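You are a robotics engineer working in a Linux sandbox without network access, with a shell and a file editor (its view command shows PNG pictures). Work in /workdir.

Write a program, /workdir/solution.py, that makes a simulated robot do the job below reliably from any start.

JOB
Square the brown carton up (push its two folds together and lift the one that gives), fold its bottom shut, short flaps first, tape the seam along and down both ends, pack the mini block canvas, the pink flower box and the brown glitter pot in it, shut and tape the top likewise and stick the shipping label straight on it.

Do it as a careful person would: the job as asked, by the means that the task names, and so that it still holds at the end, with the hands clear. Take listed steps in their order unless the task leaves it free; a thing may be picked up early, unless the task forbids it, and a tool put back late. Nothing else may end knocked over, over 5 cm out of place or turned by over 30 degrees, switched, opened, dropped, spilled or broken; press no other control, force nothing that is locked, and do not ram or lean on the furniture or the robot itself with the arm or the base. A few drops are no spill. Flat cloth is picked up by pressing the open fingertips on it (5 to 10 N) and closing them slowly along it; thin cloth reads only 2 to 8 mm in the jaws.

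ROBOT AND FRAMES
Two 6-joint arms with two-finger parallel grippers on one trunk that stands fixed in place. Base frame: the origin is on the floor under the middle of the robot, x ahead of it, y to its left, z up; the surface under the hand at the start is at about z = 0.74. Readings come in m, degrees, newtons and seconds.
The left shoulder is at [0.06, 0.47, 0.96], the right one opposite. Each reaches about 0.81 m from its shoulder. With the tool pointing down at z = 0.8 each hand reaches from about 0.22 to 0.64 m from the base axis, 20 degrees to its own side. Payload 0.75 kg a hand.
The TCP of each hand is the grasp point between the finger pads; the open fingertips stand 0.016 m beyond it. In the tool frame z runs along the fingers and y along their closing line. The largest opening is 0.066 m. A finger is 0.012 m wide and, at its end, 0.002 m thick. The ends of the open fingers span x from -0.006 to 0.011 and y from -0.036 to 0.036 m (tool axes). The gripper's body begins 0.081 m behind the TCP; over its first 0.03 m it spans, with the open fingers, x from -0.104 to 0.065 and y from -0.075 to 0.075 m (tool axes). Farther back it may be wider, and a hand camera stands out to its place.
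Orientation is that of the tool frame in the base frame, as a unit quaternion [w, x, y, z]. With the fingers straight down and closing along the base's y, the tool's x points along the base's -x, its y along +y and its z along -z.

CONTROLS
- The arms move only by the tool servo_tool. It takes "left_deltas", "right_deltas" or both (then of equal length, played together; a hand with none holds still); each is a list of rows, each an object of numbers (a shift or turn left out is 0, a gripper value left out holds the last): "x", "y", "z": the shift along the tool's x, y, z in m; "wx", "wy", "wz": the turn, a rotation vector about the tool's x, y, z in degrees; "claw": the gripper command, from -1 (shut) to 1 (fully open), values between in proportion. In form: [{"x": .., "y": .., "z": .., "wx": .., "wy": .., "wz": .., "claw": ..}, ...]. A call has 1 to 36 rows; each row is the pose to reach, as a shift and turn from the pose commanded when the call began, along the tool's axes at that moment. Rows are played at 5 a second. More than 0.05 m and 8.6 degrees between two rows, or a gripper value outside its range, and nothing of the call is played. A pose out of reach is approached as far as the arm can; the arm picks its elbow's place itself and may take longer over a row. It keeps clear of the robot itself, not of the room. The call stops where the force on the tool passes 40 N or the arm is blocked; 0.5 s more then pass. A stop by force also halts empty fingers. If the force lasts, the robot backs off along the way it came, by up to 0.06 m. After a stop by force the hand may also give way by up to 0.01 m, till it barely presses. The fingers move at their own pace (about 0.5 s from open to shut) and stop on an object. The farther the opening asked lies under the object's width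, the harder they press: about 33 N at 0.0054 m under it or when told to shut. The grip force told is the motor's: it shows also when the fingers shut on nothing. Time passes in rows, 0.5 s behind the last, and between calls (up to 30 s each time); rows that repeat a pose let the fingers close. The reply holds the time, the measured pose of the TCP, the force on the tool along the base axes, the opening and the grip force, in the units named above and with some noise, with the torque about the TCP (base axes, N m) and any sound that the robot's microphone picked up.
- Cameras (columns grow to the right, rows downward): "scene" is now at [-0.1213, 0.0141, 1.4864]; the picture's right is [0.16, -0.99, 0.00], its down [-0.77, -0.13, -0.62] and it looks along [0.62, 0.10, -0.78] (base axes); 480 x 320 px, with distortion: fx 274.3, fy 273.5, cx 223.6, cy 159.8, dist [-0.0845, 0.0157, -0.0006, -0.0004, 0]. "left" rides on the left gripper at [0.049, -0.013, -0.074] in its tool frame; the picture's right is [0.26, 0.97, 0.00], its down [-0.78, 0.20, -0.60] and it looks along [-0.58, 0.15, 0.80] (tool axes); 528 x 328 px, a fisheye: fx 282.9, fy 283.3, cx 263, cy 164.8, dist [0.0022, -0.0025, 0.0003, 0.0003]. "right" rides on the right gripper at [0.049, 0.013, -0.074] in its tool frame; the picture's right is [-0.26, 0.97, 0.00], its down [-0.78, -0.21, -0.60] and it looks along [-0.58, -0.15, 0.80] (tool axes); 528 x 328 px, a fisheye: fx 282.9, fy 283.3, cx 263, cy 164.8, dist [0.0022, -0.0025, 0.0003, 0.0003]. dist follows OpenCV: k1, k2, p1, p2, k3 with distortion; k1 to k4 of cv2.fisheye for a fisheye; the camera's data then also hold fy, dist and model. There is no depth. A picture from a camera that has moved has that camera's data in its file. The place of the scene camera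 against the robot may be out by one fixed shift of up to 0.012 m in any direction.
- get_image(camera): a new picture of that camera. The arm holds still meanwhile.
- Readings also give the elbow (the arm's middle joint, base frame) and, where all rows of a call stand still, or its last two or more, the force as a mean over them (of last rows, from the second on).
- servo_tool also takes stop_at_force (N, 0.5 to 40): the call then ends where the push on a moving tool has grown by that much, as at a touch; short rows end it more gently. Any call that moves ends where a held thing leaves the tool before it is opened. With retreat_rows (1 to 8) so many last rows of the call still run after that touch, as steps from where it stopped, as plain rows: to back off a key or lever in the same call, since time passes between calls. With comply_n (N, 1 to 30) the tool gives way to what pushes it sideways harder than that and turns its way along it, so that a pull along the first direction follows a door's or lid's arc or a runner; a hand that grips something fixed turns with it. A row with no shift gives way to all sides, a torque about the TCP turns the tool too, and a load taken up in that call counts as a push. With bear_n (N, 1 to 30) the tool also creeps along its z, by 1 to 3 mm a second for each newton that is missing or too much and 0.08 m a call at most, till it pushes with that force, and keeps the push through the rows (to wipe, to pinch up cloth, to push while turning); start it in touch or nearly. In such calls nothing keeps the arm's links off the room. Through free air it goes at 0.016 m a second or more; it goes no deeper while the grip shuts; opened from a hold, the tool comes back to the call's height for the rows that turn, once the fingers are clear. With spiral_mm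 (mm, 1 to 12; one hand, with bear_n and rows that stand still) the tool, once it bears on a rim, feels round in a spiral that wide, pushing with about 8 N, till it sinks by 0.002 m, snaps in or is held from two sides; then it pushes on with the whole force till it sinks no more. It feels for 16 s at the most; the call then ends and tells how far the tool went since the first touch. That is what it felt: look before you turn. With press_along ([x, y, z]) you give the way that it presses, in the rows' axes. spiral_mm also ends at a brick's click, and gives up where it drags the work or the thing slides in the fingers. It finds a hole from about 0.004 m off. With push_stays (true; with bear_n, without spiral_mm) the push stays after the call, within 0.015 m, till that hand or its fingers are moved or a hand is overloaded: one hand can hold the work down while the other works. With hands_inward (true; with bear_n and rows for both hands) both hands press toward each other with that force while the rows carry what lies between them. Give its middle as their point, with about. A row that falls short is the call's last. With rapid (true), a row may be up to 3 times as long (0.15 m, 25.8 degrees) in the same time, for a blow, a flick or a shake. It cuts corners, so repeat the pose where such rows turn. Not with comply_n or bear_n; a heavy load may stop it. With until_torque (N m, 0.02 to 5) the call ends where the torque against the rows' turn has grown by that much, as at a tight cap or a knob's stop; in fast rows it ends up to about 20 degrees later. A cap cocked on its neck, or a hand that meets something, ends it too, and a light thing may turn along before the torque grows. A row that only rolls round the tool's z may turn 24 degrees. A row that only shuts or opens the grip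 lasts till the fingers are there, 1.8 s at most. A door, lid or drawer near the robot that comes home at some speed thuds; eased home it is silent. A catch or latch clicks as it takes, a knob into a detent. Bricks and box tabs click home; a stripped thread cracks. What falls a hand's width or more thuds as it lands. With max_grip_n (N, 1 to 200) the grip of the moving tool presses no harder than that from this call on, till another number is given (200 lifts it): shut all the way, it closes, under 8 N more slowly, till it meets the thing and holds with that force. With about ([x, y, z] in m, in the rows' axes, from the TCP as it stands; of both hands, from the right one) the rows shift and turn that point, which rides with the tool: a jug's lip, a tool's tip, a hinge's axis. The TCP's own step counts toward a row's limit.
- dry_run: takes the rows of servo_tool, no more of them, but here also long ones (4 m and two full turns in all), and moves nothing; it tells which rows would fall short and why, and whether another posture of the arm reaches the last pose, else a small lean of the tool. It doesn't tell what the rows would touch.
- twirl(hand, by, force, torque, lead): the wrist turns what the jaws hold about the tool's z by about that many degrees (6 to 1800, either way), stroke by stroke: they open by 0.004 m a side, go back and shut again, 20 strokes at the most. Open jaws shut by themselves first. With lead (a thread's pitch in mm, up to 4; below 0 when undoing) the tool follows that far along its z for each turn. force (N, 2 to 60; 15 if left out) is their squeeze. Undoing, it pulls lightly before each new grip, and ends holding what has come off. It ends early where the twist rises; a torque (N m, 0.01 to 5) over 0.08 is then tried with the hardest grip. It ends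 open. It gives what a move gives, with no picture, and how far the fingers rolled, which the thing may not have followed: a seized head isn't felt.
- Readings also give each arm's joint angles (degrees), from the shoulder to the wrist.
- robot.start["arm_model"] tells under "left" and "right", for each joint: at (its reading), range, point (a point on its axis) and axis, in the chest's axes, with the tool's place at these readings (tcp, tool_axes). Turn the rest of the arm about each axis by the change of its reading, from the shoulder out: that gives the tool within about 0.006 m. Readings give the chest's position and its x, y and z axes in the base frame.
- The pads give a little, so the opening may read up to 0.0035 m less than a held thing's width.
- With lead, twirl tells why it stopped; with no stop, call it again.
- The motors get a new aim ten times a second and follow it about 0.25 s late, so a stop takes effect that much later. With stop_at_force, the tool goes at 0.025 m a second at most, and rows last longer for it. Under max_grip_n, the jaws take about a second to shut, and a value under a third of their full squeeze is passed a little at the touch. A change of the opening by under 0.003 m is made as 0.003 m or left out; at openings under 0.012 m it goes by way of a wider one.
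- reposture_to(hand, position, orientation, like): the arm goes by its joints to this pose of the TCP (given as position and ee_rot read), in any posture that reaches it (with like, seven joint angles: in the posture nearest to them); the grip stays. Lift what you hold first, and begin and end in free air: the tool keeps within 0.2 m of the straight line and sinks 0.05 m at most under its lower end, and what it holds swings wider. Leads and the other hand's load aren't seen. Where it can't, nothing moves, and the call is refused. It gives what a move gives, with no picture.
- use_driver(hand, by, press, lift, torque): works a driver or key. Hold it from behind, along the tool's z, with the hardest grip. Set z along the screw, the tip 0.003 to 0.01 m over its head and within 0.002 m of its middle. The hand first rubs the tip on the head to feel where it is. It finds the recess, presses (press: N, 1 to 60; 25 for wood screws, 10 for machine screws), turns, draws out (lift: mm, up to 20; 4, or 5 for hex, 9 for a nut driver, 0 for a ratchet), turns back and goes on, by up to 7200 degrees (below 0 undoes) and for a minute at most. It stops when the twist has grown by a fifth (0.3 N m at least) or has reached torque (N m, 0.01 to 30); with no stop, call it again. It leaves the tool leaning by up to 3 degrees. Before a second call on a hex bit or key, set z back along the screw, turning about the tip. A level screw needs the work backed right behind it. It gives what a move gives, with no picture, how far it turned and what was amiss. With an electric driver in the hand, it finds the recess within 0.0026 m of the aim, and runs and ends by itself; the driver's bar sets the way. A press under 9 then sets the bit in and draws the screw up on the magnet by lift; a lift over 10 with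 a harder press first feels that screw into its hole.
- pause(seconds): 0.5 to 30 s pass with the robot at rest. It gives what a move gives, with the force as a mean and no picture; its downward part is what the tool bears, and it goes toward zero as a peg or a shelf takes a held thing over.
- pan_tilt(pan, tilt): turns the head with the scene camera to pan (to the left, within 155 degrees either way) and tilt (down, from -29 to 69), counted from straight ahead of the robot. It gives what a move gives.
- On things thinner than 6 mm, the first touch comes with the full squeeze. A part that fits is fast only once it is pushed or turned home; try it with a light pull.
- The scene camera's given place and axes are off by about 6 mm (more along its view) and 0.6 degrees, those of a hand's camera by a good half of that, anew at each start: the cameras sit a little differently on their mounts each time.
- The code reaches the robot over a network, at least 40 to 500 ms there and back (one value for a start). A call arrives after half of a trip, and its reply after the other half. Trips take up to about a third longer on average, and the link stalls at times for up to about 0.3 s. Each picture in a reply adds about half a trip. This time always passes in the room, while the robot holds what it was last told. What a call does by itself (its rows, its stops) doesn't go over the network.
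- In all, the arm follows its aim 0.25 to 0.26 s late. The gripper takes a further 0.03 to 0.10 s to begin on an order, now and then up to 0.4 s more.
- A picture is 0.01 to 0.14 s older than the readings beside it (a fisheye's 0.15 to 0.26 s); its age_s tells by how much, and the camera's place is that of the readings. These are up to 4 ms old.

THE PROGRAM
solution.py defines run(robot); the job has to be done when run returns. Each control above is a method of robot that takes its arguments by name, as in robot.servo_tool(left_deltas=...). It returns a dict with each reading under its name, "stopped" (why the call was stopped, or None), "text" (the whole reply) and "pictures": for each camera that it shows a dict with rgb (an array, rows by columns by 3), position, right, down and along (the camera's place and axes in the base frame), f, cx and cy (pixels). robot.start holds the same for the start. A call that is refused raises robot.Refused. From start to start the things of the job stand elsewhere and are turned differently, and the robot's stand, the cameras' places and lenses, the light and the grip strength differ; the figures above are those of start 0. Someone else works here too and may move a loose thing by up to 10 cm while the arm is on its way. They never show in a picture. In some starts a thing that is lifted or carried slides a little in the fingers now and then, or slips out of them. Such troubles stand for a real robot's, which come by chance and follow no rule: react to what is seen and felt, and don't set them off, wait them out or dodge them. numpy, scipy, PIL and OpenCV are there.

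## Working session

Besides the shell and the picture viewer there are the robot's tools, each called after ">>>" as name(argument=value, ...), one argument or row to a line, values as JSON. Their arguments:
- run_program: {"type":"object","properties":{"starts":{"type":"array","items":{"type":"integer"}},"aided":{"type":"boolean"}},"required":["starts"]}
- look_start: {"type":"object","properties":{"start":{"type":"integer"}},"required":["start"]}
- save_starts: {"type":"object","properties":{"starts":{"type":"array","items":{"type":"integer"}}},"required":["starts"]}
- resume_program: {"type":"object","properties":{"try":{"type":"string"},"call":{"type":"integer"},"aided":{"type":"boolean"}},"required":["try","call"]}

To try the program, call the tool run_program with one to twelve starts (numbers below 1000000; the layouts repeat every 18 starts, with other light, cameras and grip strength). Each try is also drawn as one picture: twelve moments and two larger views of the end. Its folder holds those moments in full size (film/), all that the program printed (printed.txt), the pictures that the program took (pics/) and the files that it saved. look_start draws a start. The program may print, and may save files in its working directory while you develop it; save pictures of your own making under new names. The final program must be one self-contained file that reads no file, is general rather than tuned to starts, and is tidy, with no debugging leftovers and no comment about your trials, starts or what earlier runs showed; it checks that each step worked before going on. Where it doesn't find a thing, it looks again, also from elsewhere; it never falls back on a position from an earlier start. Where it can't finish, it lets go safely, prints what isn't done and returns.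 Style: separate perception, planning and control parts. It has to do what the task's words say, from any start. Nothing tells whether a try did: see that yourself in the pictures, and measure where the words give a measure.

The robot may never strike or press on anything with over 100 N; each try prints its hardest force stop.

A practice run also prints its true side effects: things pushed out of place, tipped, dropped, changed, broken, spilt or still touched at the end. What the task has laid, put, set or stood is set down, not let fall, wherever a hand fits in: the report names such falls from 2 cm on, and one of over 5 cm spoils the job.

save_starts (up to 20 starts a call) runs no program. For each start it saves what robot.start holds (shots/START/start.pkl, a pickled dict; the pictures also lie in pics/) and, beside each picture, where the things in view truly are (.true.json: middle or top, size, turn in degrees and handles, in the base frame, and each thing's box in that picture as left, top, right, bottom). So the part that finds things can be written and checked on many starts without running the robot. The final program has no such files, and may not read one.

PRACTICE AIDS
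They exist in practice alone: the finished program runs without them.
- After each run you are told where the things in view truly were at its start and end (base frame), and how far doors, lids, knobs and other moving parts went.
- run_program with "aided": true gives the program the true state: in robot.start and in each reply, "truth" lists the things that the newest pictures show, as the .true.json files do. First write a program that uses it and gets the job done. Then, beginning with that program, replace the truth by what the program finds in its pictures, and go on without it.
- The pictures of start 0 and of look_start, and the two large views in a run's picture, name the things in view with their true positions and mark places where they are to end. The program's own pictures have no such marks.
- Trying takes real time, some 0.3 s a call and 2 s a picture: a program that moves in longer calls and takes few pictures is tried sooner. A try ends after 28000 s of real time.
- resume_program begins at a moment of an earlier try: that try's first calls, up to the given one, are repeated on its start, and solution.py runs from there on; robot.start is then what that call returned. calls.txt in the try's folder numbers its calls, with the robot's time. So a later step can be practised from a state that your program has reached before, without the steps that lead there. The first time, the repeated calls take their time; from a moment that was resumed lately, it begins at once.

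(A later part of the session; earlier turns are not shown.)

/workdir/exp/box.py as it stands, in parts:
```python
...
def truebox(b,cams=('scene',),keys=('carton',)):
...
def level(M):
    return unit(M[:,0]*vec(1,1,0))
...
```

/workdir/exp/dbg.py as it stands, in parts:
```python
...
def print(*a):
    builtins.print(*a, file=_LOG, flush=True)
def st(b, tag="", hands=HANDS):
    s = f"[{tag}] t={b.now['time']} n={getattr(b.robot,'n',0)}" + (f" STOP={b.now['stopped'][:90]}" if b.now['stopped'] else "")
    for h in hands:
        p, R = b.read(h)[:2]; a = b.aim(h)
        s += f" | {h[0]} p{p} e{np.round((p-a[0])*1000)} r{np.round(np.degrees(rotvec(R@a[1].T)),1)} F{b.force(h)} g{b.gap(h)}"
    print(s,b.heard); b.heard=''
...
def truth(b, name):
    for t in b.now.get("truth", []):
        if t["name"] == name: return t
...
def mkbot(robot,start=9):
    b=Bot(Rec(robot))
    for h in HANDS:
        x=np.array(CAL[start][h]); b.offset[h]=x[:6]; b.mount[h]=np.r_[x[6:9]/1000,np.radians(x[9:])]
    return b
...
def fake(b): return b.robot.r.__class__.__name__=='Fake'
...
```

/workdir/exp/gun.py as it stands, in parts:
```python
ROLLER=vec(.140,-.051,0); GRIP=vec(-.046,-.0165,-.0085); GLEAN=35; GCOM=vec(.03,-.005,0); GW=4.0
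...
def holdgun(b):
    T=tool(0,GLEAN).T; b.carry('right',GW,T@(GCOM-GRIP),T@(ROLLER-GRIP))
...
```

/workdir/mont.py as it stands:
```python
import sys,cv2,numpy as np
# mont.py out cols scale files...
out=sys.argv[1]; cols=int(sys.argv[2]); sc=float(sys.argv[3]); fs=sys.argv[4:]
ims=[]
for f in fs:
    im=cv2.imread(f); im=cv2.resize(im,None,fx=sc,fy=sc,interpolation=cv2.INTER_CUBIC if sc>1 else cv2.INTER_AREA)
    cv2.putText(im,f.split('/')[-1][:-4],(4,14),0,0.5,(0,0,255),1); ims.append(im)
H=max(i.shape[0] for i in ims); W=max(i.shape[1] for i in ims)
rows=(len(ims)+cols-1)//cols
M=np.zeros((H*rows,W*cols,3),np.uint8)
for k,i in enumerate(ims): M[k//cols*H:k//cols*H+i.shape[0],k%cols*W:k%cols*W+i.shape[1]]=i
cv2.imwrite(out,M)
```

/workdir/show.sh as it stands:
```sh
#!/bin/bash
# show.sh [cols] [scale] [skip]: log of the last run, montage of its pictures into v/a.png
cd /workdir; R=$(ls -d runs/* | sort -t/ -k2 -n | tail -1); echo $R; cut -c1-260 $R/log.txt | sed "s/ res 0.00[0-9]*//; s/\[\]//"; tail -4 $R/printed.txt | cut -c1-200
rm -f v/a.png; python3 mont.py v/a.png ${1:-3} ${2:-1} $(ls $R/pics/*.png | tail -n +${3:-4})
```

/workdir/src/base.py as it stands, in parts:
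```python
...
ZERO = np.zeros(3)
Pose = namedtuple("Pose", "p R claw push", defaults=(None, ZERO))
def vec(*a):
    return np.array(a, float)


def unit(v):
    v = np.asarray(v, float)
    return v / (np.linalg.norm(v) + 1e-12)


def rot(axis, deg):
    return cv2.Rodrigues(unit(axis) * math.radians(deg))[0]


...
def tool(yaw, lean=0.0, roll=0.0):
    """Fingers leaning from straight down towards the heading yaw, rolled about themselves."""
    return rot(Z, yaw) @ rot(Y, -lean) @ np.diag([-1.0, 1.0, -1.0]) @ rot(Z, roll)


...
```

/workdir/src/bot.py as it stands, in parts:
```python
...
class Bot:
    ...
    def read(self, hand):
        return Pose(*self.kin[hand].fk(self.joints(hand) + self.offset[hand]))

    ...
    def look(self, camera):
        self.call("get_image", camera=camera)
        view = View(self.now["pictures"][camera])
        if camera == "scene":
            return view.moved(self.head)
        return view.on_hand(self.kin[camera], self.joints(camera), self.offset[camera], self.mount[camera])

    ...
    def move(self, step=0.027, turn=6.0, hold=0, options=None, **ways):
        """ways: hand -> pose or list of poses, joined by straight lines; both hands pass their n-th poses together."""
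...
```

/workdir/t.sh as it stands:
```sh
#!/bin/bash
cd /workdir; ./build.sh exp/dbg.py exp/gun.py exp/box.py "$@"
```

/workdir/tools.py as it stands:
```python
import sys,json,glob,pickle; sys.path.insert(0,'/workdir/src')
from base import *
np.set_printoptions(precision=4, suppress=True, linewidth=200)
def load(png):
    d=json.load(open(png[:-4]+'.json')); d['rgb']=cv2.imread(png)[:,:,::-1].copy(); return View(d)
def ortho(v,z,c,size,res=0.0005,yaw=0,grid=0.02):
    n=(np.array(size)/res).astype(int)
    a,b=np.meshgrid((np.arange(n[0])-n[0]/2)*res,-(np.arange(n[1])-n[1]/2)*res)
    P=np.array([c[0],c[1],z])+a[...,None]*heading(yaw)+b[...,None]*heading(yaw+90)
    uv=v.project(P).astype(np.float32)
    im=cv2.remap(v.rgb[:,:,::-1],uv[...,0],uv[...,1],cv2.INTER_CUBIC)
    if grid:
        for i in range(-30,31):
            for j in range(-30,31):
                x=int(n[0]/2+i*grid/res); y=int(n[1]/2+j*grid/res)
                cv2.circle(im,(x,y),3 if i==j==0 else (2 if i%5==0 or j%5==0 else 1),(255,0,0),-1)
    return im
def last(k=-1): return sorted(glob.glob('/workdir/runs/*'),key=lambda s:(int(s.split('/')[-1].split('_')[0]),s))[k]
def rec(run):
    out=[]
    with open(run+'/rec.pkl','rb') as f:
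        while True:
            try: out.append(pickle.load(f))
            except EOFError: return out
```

>>> resume_program(
  try="039_start9",
  call=77,
  aided=true,
)

```text
start 9: the program ran to its end; ended at 298 s after 38 calls; force stops 0; side effects: order carton back bottom is still touched; order carton front bottom is still touched; tape gun is still touched; picture: runs/043_start9/film.png
truly, at the start (base frame, m): brown carton middle [0.435, -0.09, 0.742], turned -90.0 degrees; mini block canvas middle [0.35, 0.1, 0.757], turned -87.0 degrees; brown carton inside top [0.385, -0.09, 0.823], turned -90.0 degrees; pink flower box middle [0.408, 0.21, 0.757], turned -159.0 degrees; brown glitter pot middle [0.517, 0.065, 0.76], turned 143.0 degrees; shipping label middle [0.545, 0.175, 0.815], turned -90.0 degrees; label feeder middle [0.571, 0.175, 0.777], turned -90.0 degrees; brown carton left bottom flap middle [0.343, -0.06, 0.748], turned to 0.0 degrees (shut 90.0, open 0.0); brown carton back bottom flap middle [0.339, -0.25, 0.751], turned to 0.0 degrees (shut 90.0, open 0.0); brown carton front bottom flap middle [0.339, -0.09, 0.742], turned to 0.0 degrees (shut 90.0, open 0.0); brown carton left wall middle [0.435, -0.06, 0.748], turned to 2.0 degrees (shut 90.0, open 0.0); brown carton back wall middle [0.435, -0.25, 0.751], turned to 178.0 degrees (shut 90.0, open 0.0); brown carton left top flap middle [0.527, -0.06, 0.748], turned to 0.0 degrees (shut 90.0, open 0.0); brown carton front top flap middle [0.531, -0.09, 0.742], turned to 0.0 degrees (shut 90.0, open 0.0); brown carton back top flap middle [0.531, -0.25, 0.751], turned to 0.0 degrees (shut 90.0, open 0.0)
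truly, at the end (base frame, m): brown carton middle [0.336, -0.172, 0.876], turned -71.0 degrees; mini block canvas middle [0.35, 0.1, 0.757], turned -87.0 degrees; brown carton inside top [0.414, -0.145, 0.926], turned -71.0 degrees; pink flower box middle [0.408, 0.21, 0.757], turned -159.0 degrees; brown glitter pot middle [0.517, 0.065, 0.76], turned 143.0 degrees; shipping label middle [0.545, 0.175, 0.815], turned -90.0 degrees; brown carton left bottom flap middle [0.391, -0.078, 0.928], turned to 90.1 degrees (shut 90.0, open 0.0); red tape gun middle [0.417, -0.18, 1.091], turned -128.0 degrees; brown carton left wall middle [0.377, -0.039, 0.876], turned to 89.7 degrees (shut 90.0, open 0.0); brown carton front bottom flap middle [0.375, -0.158, 0.932], turned to 90.3 degrees (shut 90.0, open 0.0); brown carton back bottom flap middle [0.453, -0.132, 0.931], turned to 90.3 degrees (shut 90.0, open 0.0); brown carton back wall middle [0.491, -0.119, 0.876], turned to 90.3 degrees (shut 90.0, open 0.0); brown carton right bottom flap middle [0.437, -0.212, 0.928], turned to 90.1 degrees (shut 90.0, open 0.0); brown carton left top flap middle [0.377, -0.04, 0.784], turned to -0.0 degrees (shut 90.0, open 0.0); brown carton front top flap middle [0.335, -0.172, 0.78], turned to -1.4 degrees (shut 90.0, open 0.0); label feeder middle [0.571, 0.175, 0.777], turned -90.0 degrees
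truly, parts that move: brown carton left bottom flap turns from 90 (shut) to 0 (open) degrees: 0 at the start, 0 to 90.1 on the way, 90.1 at the end; brown carton back bottom flap turns from 90 (shut) to 0 (open) degrees: 0 at the start, 0 to 90.3 on the way, 90.3 at the end; brown carton front bottom flap turns from 90 (shut) to 0 (open) degrees: 0 at the start, 0 to 90.3 on the way, 90.3 at the end; brown carton left wall turns from 90 (shut) to 0 (open) degrees: 2 at the start, 2 to 89.7 on the way, 89.7 at the end; brown carton back wall turns from 90 (shut) to 0 (open) degrees: 178 at the start, 90.3 to 178 on the way, 90.3 at the end; brown carton left top flap turns from 90 (shut) to 0 (open) degrees: 0 at the start, 0 to 0 on the way, -0 at the end; brown carton front top flap turns from 90 (shut) to 0 (open) degrees: 0 at the start, -1.4 to 0 on the way, -1.4 at the end; brown carton back top flap turns from 90 (shut) to 0 (open) degrees: 0 at the start, 0 to 0 on the way, 0 at the end
```

```bash
cd /workdir && sed -i 's/cut -c1-260 $R\/log.txt/cut -c1-260 $R\/log.txt | sed "s\/ res 0.00[0-9]*\/\/; s\/\\[\\]\/\/"/' show.sh && ./show.sh 3 1.0 11
```

```text
runs/043_start9
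    box [ 0.412 -0.146  0.876] a [-0.324  0.946  0.   ] u [-0.002 -0.    -1.   ]  bBf=53 bw=90 fBf=53 ftf=-0 lBf=88 ltf=-0 lw=90 rBf=88 rtf=0 rw=90 
[pressed] t=250.8 n=4 | l p[ 0.384 -0.068  0.951] e[-3.  2.  2.] r[-0.1  0.2 -0.8] F[ 1.7 -0.4 23.7] g0.0657 
    box [ 0.412 -0.146  0.876] a [-0.322  0.947  0.   ] u [-0.002 -0.001 -1.   ]  bBf=90 bw=90 fBf=90 ftf=-0 lBf=90 ltf=-0 lw=90 rBf=90 rtf=0 rw=90 
[lift] t=262.4 n=11 | r p[ 0.423 -0.537  0.86 ] e[ 1. -2. -0.] r[-0.3  0.4 -0.1] F[ 2.2  0.  -9.2] g0.0217 
   in hand [-1.  1.  0.]
    box [ 0.412 -0.146  0.876] a [-0.322  0.947  0.   ] u [-0.002 -0.001 -1.   ]  bBf=90 bw=90 fBf=90 ftf=-0 lBf=90 ltf=-0 lw=90 rBf=90 rw=90 
   in hand [ 3. -0. -7.]
[front] t=278.2 n=19 | r p[ 0.476 -0.294  1.082] e[4. 2. 4.] r[ 0.3 -0.3  0.1] F[ 0.5  1.  -0.1] g0.0217 
    box [ 0.412 -0.146  0.876] a [-0.322  0.947  0.   ] u [-0.002 -0.001 -1.   ]  bBf=90 bw=90 fBf=90 ftf=-0 lBf=90 ltf=-0 lw=90 rBf=90 rw=90 
      roller [-149.    1.  -39.] cmd (-0.15, -0.045, 83) tilt 83
[touch] t=280.8 n=21 | r p[ 0.466 -0.27   1.08 ] e[1. 2. 2.] r[ 0.2 -0.4  0.7] F[-5.7 -7.1 -5.9] g0.0217 
    box [ 0.412 -0.146  0.876] a [-0.323  0.946  0.   ] u [-0.002 -0.    -1.   ]  bBf=90 bw=90 fBf=90 ftf=-0 lBf=90 ltf=-0 lw=90 rBf=90 rw=90 
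      roller [-124.    2.  -41.] cmd (-0.1255, -0.045, 83, 3) tilt 83
[up] t=283.7 n=23 | r p[ 0.467 -0.268  1.125] e[3. 4. 6.] r[ 1.4 -1.1  0.6] F[ 3.7 -1.9 -8. ] g0.0217 
    box [ 0.412 -0.146  0.876] a [-0.323  0.946  0.   ] u [-0.002 -0.    -1.   ]  bBf=90 bw=90 fBf=90 ftf=-0 lBf=90 ltf=-0 lw=90 rBf=90 rw=90 
      roller [-120.   -3.    4.] cmd (-0.1255, -0.005, 83, 3, 2) tilt 84
[up] t=286.2 n=25 | r p[ 0.464 -0.266  1.152] e[-0.  7.  7.] r[ 2.4 -0.9 -0.1] F[ 2.5  1.2 -9.1] g0.0217 
    box [ 0.412 -0.146  0.876] a [-0.325  0.946  0.   ] u [-0.001 -0.    -1.   ]  bBf=90 bw=90 fBf=90 ftf=-0 lBf=90 ltf=-0 lw=90 rBf=90 rw=90 
      roller [-113.   -2.   32.] cmd (-0.1255, 0.022, 83, 1, 3) tilt 84
[edge] t=289.1 n=28 | r p[ 0.452 -0.233  1.147] e[-2. 11.  1.] r[3.3 0.4 0.2] F[-6.3 -6.4 -9.2] g0.0217 
    box [ 0.412 -0.146  0.876] a [-0.325  0.946  0.   ] u [-0.001 -0.    -1.   ]  bBf=90 bw=90 fBf=90 ftf=-0 lBf=90 ltf=-0 lw=90 rBf=90 rw=90 
      roller [-74.   2.  26.] cmd (-0.095, 0.022, 83, 3) tilt 83
[down] t=291.1 n=31 | r p[ 0.452 -0.23   1.133] e[-1. 10. -2.] r[ 2.4  0.6 -0.1] F[2.2 1.5 5.7] g0.0217 
    box [ 0.414 -0.145  0.876] a [-0.324  0.946 -0.   ] u [-0.002 -0.001 -1.   ]  bBf=90 bw=90 fBf=90 ftf=-1 lBf=90 ltf=-0 lw=90 rBf=90 rw=90 
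      roller [-72.   3.  13.] cmd (-0.09, 0.012, 83, 3, -5) tilt 83
[along] t=294.0 n=33 | r p[ 0.437 -0.195  1.133] e[-2.  7. -2.] r[ 2.2  0.3 -0.1] F[-3.2 -7.2 -1.6] g0.0217 
    box [ 0.414 -0.145  0.876] a [-0.324  0.946 -0.   ] u [-0.002 -0.001 -1.   ]  bBf=90 bw=90 fBf=90 ftf=-1 lBf=90 ltf=-0 lw=90 rBf=90 rw=90 
      roller [-35.   4.  13.] cmd (-0.05, 0.012, 83, 3, -5) tilt 83
[along] t=297.0 n=36 | r p[ 0.424 -0.156  1.133] e[-3.  7. -2.] r[2.  0.5 0.2] F[-3.9 -6.9 -0.5] g0.0217 
    box [ 0.414 -0.145  0.876] a [-0.323  0.946 -0.   ] u [-0.002 -0.001 -1.   ]  bBf=90 bw=90 fBf=90 ftf=-1 lBf=90 ltf=-0 lw=90 rBf=90 rw=90 
      roller [ 5.  6. 13.] cmd (-0.01, 0.012, 83, 3, -5) tilt 83
```

View /workdir/v/a.png

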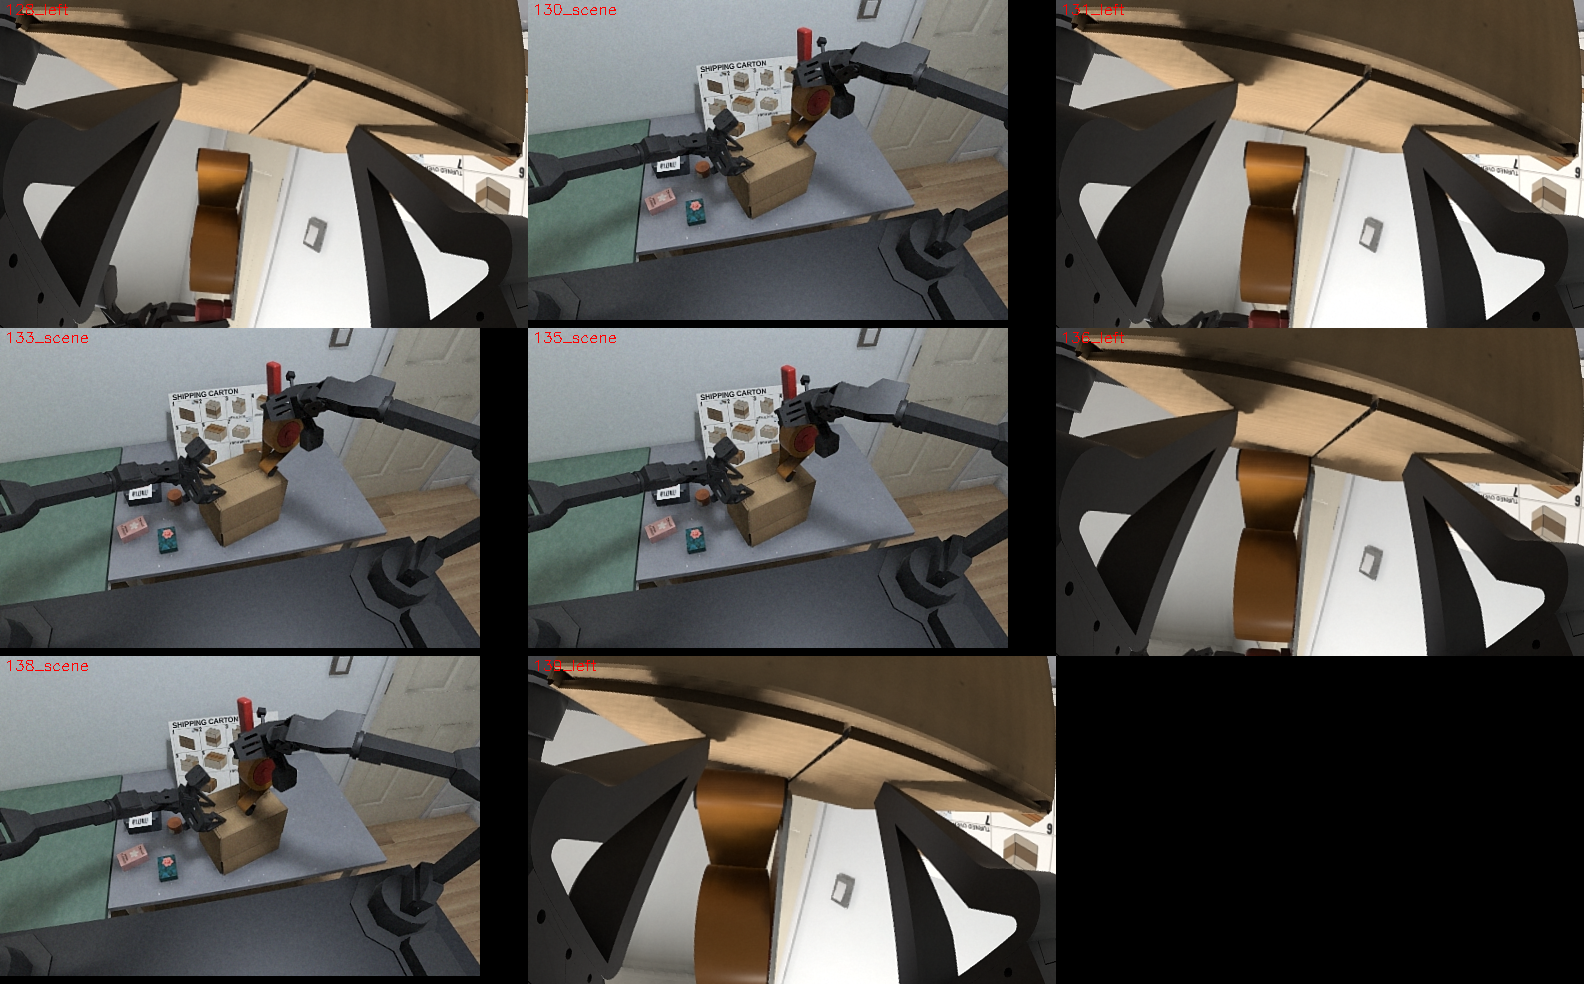

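```bash
cd /workdir && grep -n servo runs/043*/calls.txt | tail -12 | tr '\n' ';'
```

```text
91:91 265.2 s servo_tool;92:92 269.5 s servo_tool;93:93 274.2 s servo_tool;94:94 275.3 s servo_tool;96:96 278.2 s servo_tool;98:98 280.8 s servo_tool;100:100 283.7 s servo_tool;102:102 286.2 s servo_tool;105:105 289.1 s servo_tool;108:108 291.1 s servo_tool;110:110 294.0 s servo_tool;113:113 297.0 s servo_tool;
```

```bash
cd /workdir && cat >> exp/gun.py <<'E'
def gunframe(b):
    """origin and axes of the gun in the tool frame, from truth"""
    if fake(b): return -tool(0,GLEAN).T@GRIP,tool(0,GLEAN).T
    for cam in ('right','scene'):
        b.look(cam); g=truth(b,'red tape gun')
        if g: break
    P=b.read('right'); c=P.R.T@(g['centre']-P.p); d=P.R.T@(np.array(g['centre'])-g['handles'][0])
    lean=math.degrees(math.atan2(d[2],-d[0])); G=tool(0,lean).T
    print('   gun lean',round(lean,1),'tcp',np.round(-G.T@c*1000)); return c,G
def rollpose(F,roller,back,tilt,gz,push=ZERO):
    c,Gt=F; gx0=-unit(back); G=np.column_stack([gx0,np.cross(gz,gx0),gz])@rot(Z,-tilt); R=G@Gt.T
    return Pose(roller-R@(c+Gt@ROLLER),R,None,push)
E
cat > exp/e18.py <<'E'
def run(robot):
    b=mkbot(robot); robot=b.robot; holdgun(b)
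    c,M=truebox(b); a=level(M); TOP=.9345; o=vec(c[0],c[1],TOP); gz=np.cross(Z,a); F=gunframe(b)
    P=lambda s,z,t,Fa=0,Fz=0: rollpose(F,o+a*s+Z*z,a,t,gz,a*Fa+Z*Fz)
    def go(tag,*w,step=.006,look=True):
        b.move(right=[P(*x) for x in w],step=step,turn=4,hold=2); st(b,tag,['right'])
        cc,Gt=gunframe(b); Q=b.read('right'); r=Q.p+Q.R@(cc+Gt@ROLLER)-o; print('      roller',np.round(vec(r@a,r@gz,r[2])*1000),'cmd',w[-1])
    go('front',(-.15,-.045,88),step=.015); b.look('left')
    go('touch',(-.1255,-.045,88),(-.1255,-.045,88,6))
    go('up',(-.1255,-.02,88,6,2)); truebox(b)
    go('up',(-.1255,-.005,88,5,3),(-.1255,.022,85,0,3)); b.look('left')
    go('edge',(-.095,.022,83,2)); b.look('left')
    go('down',(-.09,.012,83,2,-10))
    go('along',(-.05,.012,83,2,-10)); b.look('left')
    go('along',(-.01,.012,83,2,-10)); b.look('left'); truebox(b)
E
./t.sh exp/e18.py && python3 sim.py runs/043_start9 19 2>&1 | tail -5
```

```text
ok 18 s
```

>>> resume_program(
  try="043_start9",
  call=96,
  aided=true,
)

```text
start 9: the program ran to its end; ended at 302 s after 25 calls; force stops 0; side effects: order carton back bottom is still touched; order carton front bottom is still touched; tape gun is still touched; picture: runs/044_start9/film.png
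truly, at the start (base frame, m): brown carton middle [0.435, -0.09, 0.742], turned -90.0 degrees; mini block canvas middle [0.35, 0.1, 0.757], turned -87.0 degrees; brown carton inside top [0.385, -0.09, 0.823], turned -90.0 degrees; pink flower box middle [0.408, 0.21, 0.757], turned -159.0 degrees; brown glitter pot middle [0.517, 0.065, 0.76], turned 143.0 degrees; shipping label middle [0.545, 0.175, 0.815], turned -90.0 degrees; label feeder middle [0.571, 0.175, 0.777], turned -90.0 degrees; brown carton left bottom flap middle [0.343, -0.06, 0.748], turned to 0.0 degrees (shut 90.0, open 0.0); brown carton back bottom flap middle [0.339, -0.25, 0.751], turned to 0.0 degrees (shut 90.0, open 0.0); brown carton front bottom flap middle [0.339, -0.09, 0.742], turned to 0.0 degrees (shut 90.0, open 0.0); brown carton left wall middle [0.435, -0.06, 0.748], turned to 2.0 degrees (shut 90.0, open 0.0); brown carton back wall middle [0.435, -0.25, 0.751], turned to 178.0 degrees (shut 90.0, open 0.0); brown carton left top flap middle [0.527, -0.06, 0.748], turned to 0.0 degrees (shut 90.0, open 0.0); brown carton front top flap middle [0.531, -0.09, 0.742], turned to 0.0 degrees (shut 90.0, open 0.0); brown carton back top flap middle [0.531, -0.25, 0.751], turned to 0.0 degrees (shut 90.0, open 0.0)
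truly, at the end (base frame, m): brown carton middle [0.342, -0.17, 0.876], turned -71.0 degrees; mini block canvas middle [0.35, 0.1, 0.757], turned -87.0 degrees; brown carton inside top [0.42, -0.143, 0.925], turned -71.0 degrees; pink flower box middle [0.408, 0.21, 0.757], turned -159.0 degrees; brown glitter pot middle [0.517, 0.065, 0.76], turned 143.0 degrees; shipping label middle [0.545, 0.175, 0.815], turned -90.0 degrees; brown carton left bottom flap middle [0.397, -0.076, 0.927], turned to 90.7 degrees (shut 90.0, open 0.0); red tape gun middle [0.425, -0.189, 1.092], turned -77.0 degrees; brown carton left wall middle [0.383, -0.037, 0.876], turned to 89.7 degrees (shut 90.0, open 0.0); brown carton front bottom flap middle [0.381, -0.156, 0.931], turned to 90.3 degrees (shut 90.0, open 0.0); brown carton back bottom flap middle [0.459, -0.13, 0.931], turned to 90.3 degrees (shut 90.0, open 0.0); brown carton back wall middle [0.497, -0.117, 0.875], turned to 90.3 degrees (shut 90.0, open 0.0); brown carton left top flap middle [0.383, -0.038, 0.783], turned to -0.0 degrees (shut 90.0, open 0.0); brown carton front top flap middle [0.338, -0.171, 0.78], turned to -5.4 degrees (shut 90.0, open 0.0); label feeder middle [0.571, 0.175, 0.777], turned -90.0 degrees; carton leaflet middle [0.759, -0.17, 0.873], turned -90.0 degrees
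truly, parts that move: brown carton left bottom flap turns from 90 (shut) to 0 (open) degrees: 0 at the start, 0 to 90.7 on the way, 90.7 at the end; brown carton back bottom flap turns from 90 (shut) to 0 (open) degrees: 0 at the start, 0 to 90.4 on the way, 90.3 at the end; brown carton front bottom flap turns from 90 (shut) to 0 (open) degrees: 0 at the start, 0 to 90.3 on the way, 90.3 at the end; brown carton left wall turns from 90 (shut) to 0 (open) degrees: 2 at the start, 2 to 89.7 on the way, 89.7 at the end; brown carton back wall turns from 90 (shut) to 0 (open) degrees: 178 at the start, 90.3 to 178 on the way, 90.3 at the end; brown carton left top flap turns from 90 (shut) to 0 (open) degrees: 0 at the start, 0 to 0 on the way, -0 at the end; brown carton front top flap turns from 90 (shut) to 0 (open) degrees: 0 at the start, -5.4 to 0 on the way, -5.4 at the end; brown carton back top flap turns from 90 (shut) to 0 (open) degrees: 0 at the start, 0 to 0 on the way, 0 at the end
```

```bash
cd /workdir && ./show.sh 3 1.0 11; python3 mont.py v/a.png 3 1 $(ls runs/044*/pics/*left.png) $(ls runs/044*/pics/*scene.png | tail -1)
```

```text
runs/044_start9
    box [ 0.412 -0.146  0.876] a [-0.322  0.947  0.   ] u [-0.002 -0.001 -1.   ]  bBf=90 bw=90 fBf=90 ftf=-0 lBf=90 ltf=-0 lw=90 rBf=90 rw=90 
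   gun lean 26.7 tcp [-45. -17.  -9.]
[front] t=280.5 n=3 | r p[ 0.477 -0.311  1.076] e[-1.  0. -0.] r[ 0.5 -0.6  0.2] F[10.7  3.6 -3.4] g0.0217 
   gun lean 26.9 tcp [-44. -18.  -8.]
      roller [-149.   -3.  -44.] cmd (-0.15, -0.045, 88)
[touch] t=283.7 n=6 | r p[ 0.468 -0.282  1.077] e[-1.  6.  1.] r[ 1.6 -1.   1.2] F[-4.9 -9.5 -3.2] g0.0223 heard: rip
   gun lean 26.1 tcp [-44. -19.  -8.]
      roller [-118.   -3.  -42.] cmd (-0.1255, -0.045, 88, 6)
[up] t=286.2 n=8 | r p[ 0.467 -0.28   1.105] e[-2.  8.  4.] r[ 2.9 -1.1  0.5] F[  6.1  -5.2 -11.1] g0.0226 heard: rip
   gun lean 26.7 tcp [-44. -21.  -8.]
      roller [-114.   -7.  -13.] cmd (-0.1255, -0.02, 88, 6, 2)
    box [ 0.412 -0.146  0.876] a [-0.324  0.946 -0.002] u [-0.002 -0.003 -1.   ]  bBf=90 bw=90 fBf=90 ftf=-0 lBf=90 ltf=-0 lw=90 rBf=90 rw=90 
[up] t=289.5 n=11 | r p[ 0.466 -0.278  1.151] e[-0.  1.  7.] r[ 1.3 -1.6  0.6] F[ 3.9 -1.  -8.9] g0.0217 heard: rip
   gun lean 25.9 tcp [-46. -18.  -8.]
      roller [-123.   -4.   28.] cmd (-0.1255, 0.022, 85, 0, 3)
[edge] t=292.5 n=14 | r p[ 0.45  -0.235  1.144] e[-4.  8. -1.] r[2.6 0.  0.5] F[-5.5 -7.1 -7.1] g0.0217 
   gun lean 26.3 tcp [-46. -17.  -9.]
      roller [-79.   0.  21.] cmd (-0.095, 0.022, 83, 2)
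[down] t=295.1 n=17 | r p[ 0.451 -0.236  1.135] e[-2.  3.  0.] r[ 1.6 -0.2  0.3] F[ 3.9  4.  16.9] g0.0217 heard: rip
   gun lean 25.8 tcp [-45. -16.  -9.]
      roller [-81.   2.  12.] cmd (-0.09, 0.012, 83, 2, -10)
[along] t=297.8 n=19 | r p[ 0.439 -0.202  1.135] e[-1. -1.  0.] r[-0.4 -0.9  0.2] F[-2.7 -6.4  9.8] g0.0217 heard: rip
   gun lean 25.7 tcp [-46. -17.  -8.]
      roller [-53.   2.  12.] cmd (-0.05, 0.012, 83, 2, -10)
[along] t=300.8 n=22 | r p[ 0.426 -0.165  1.135] e[-1. -2.  0.] r[-0.6 -1.   0.5] F[-0.8 -7.3  9.5] g0.0217 heard: rip
   gun lean 25.0 tcp [-45. -16.  -8.]
      roller [-14.   4.  12.] cmd (-0.01, 0.012, 83, 2, -10)
    box [ 0.42  -0.143  0.876] a [-0.323  0.946 -0.   ] u [-0.008 -0.003 -1.   ]  bBf=90 bw=90 fBf=90 ftf=-5 lBf=91 ltf=-0 lw=90 
```

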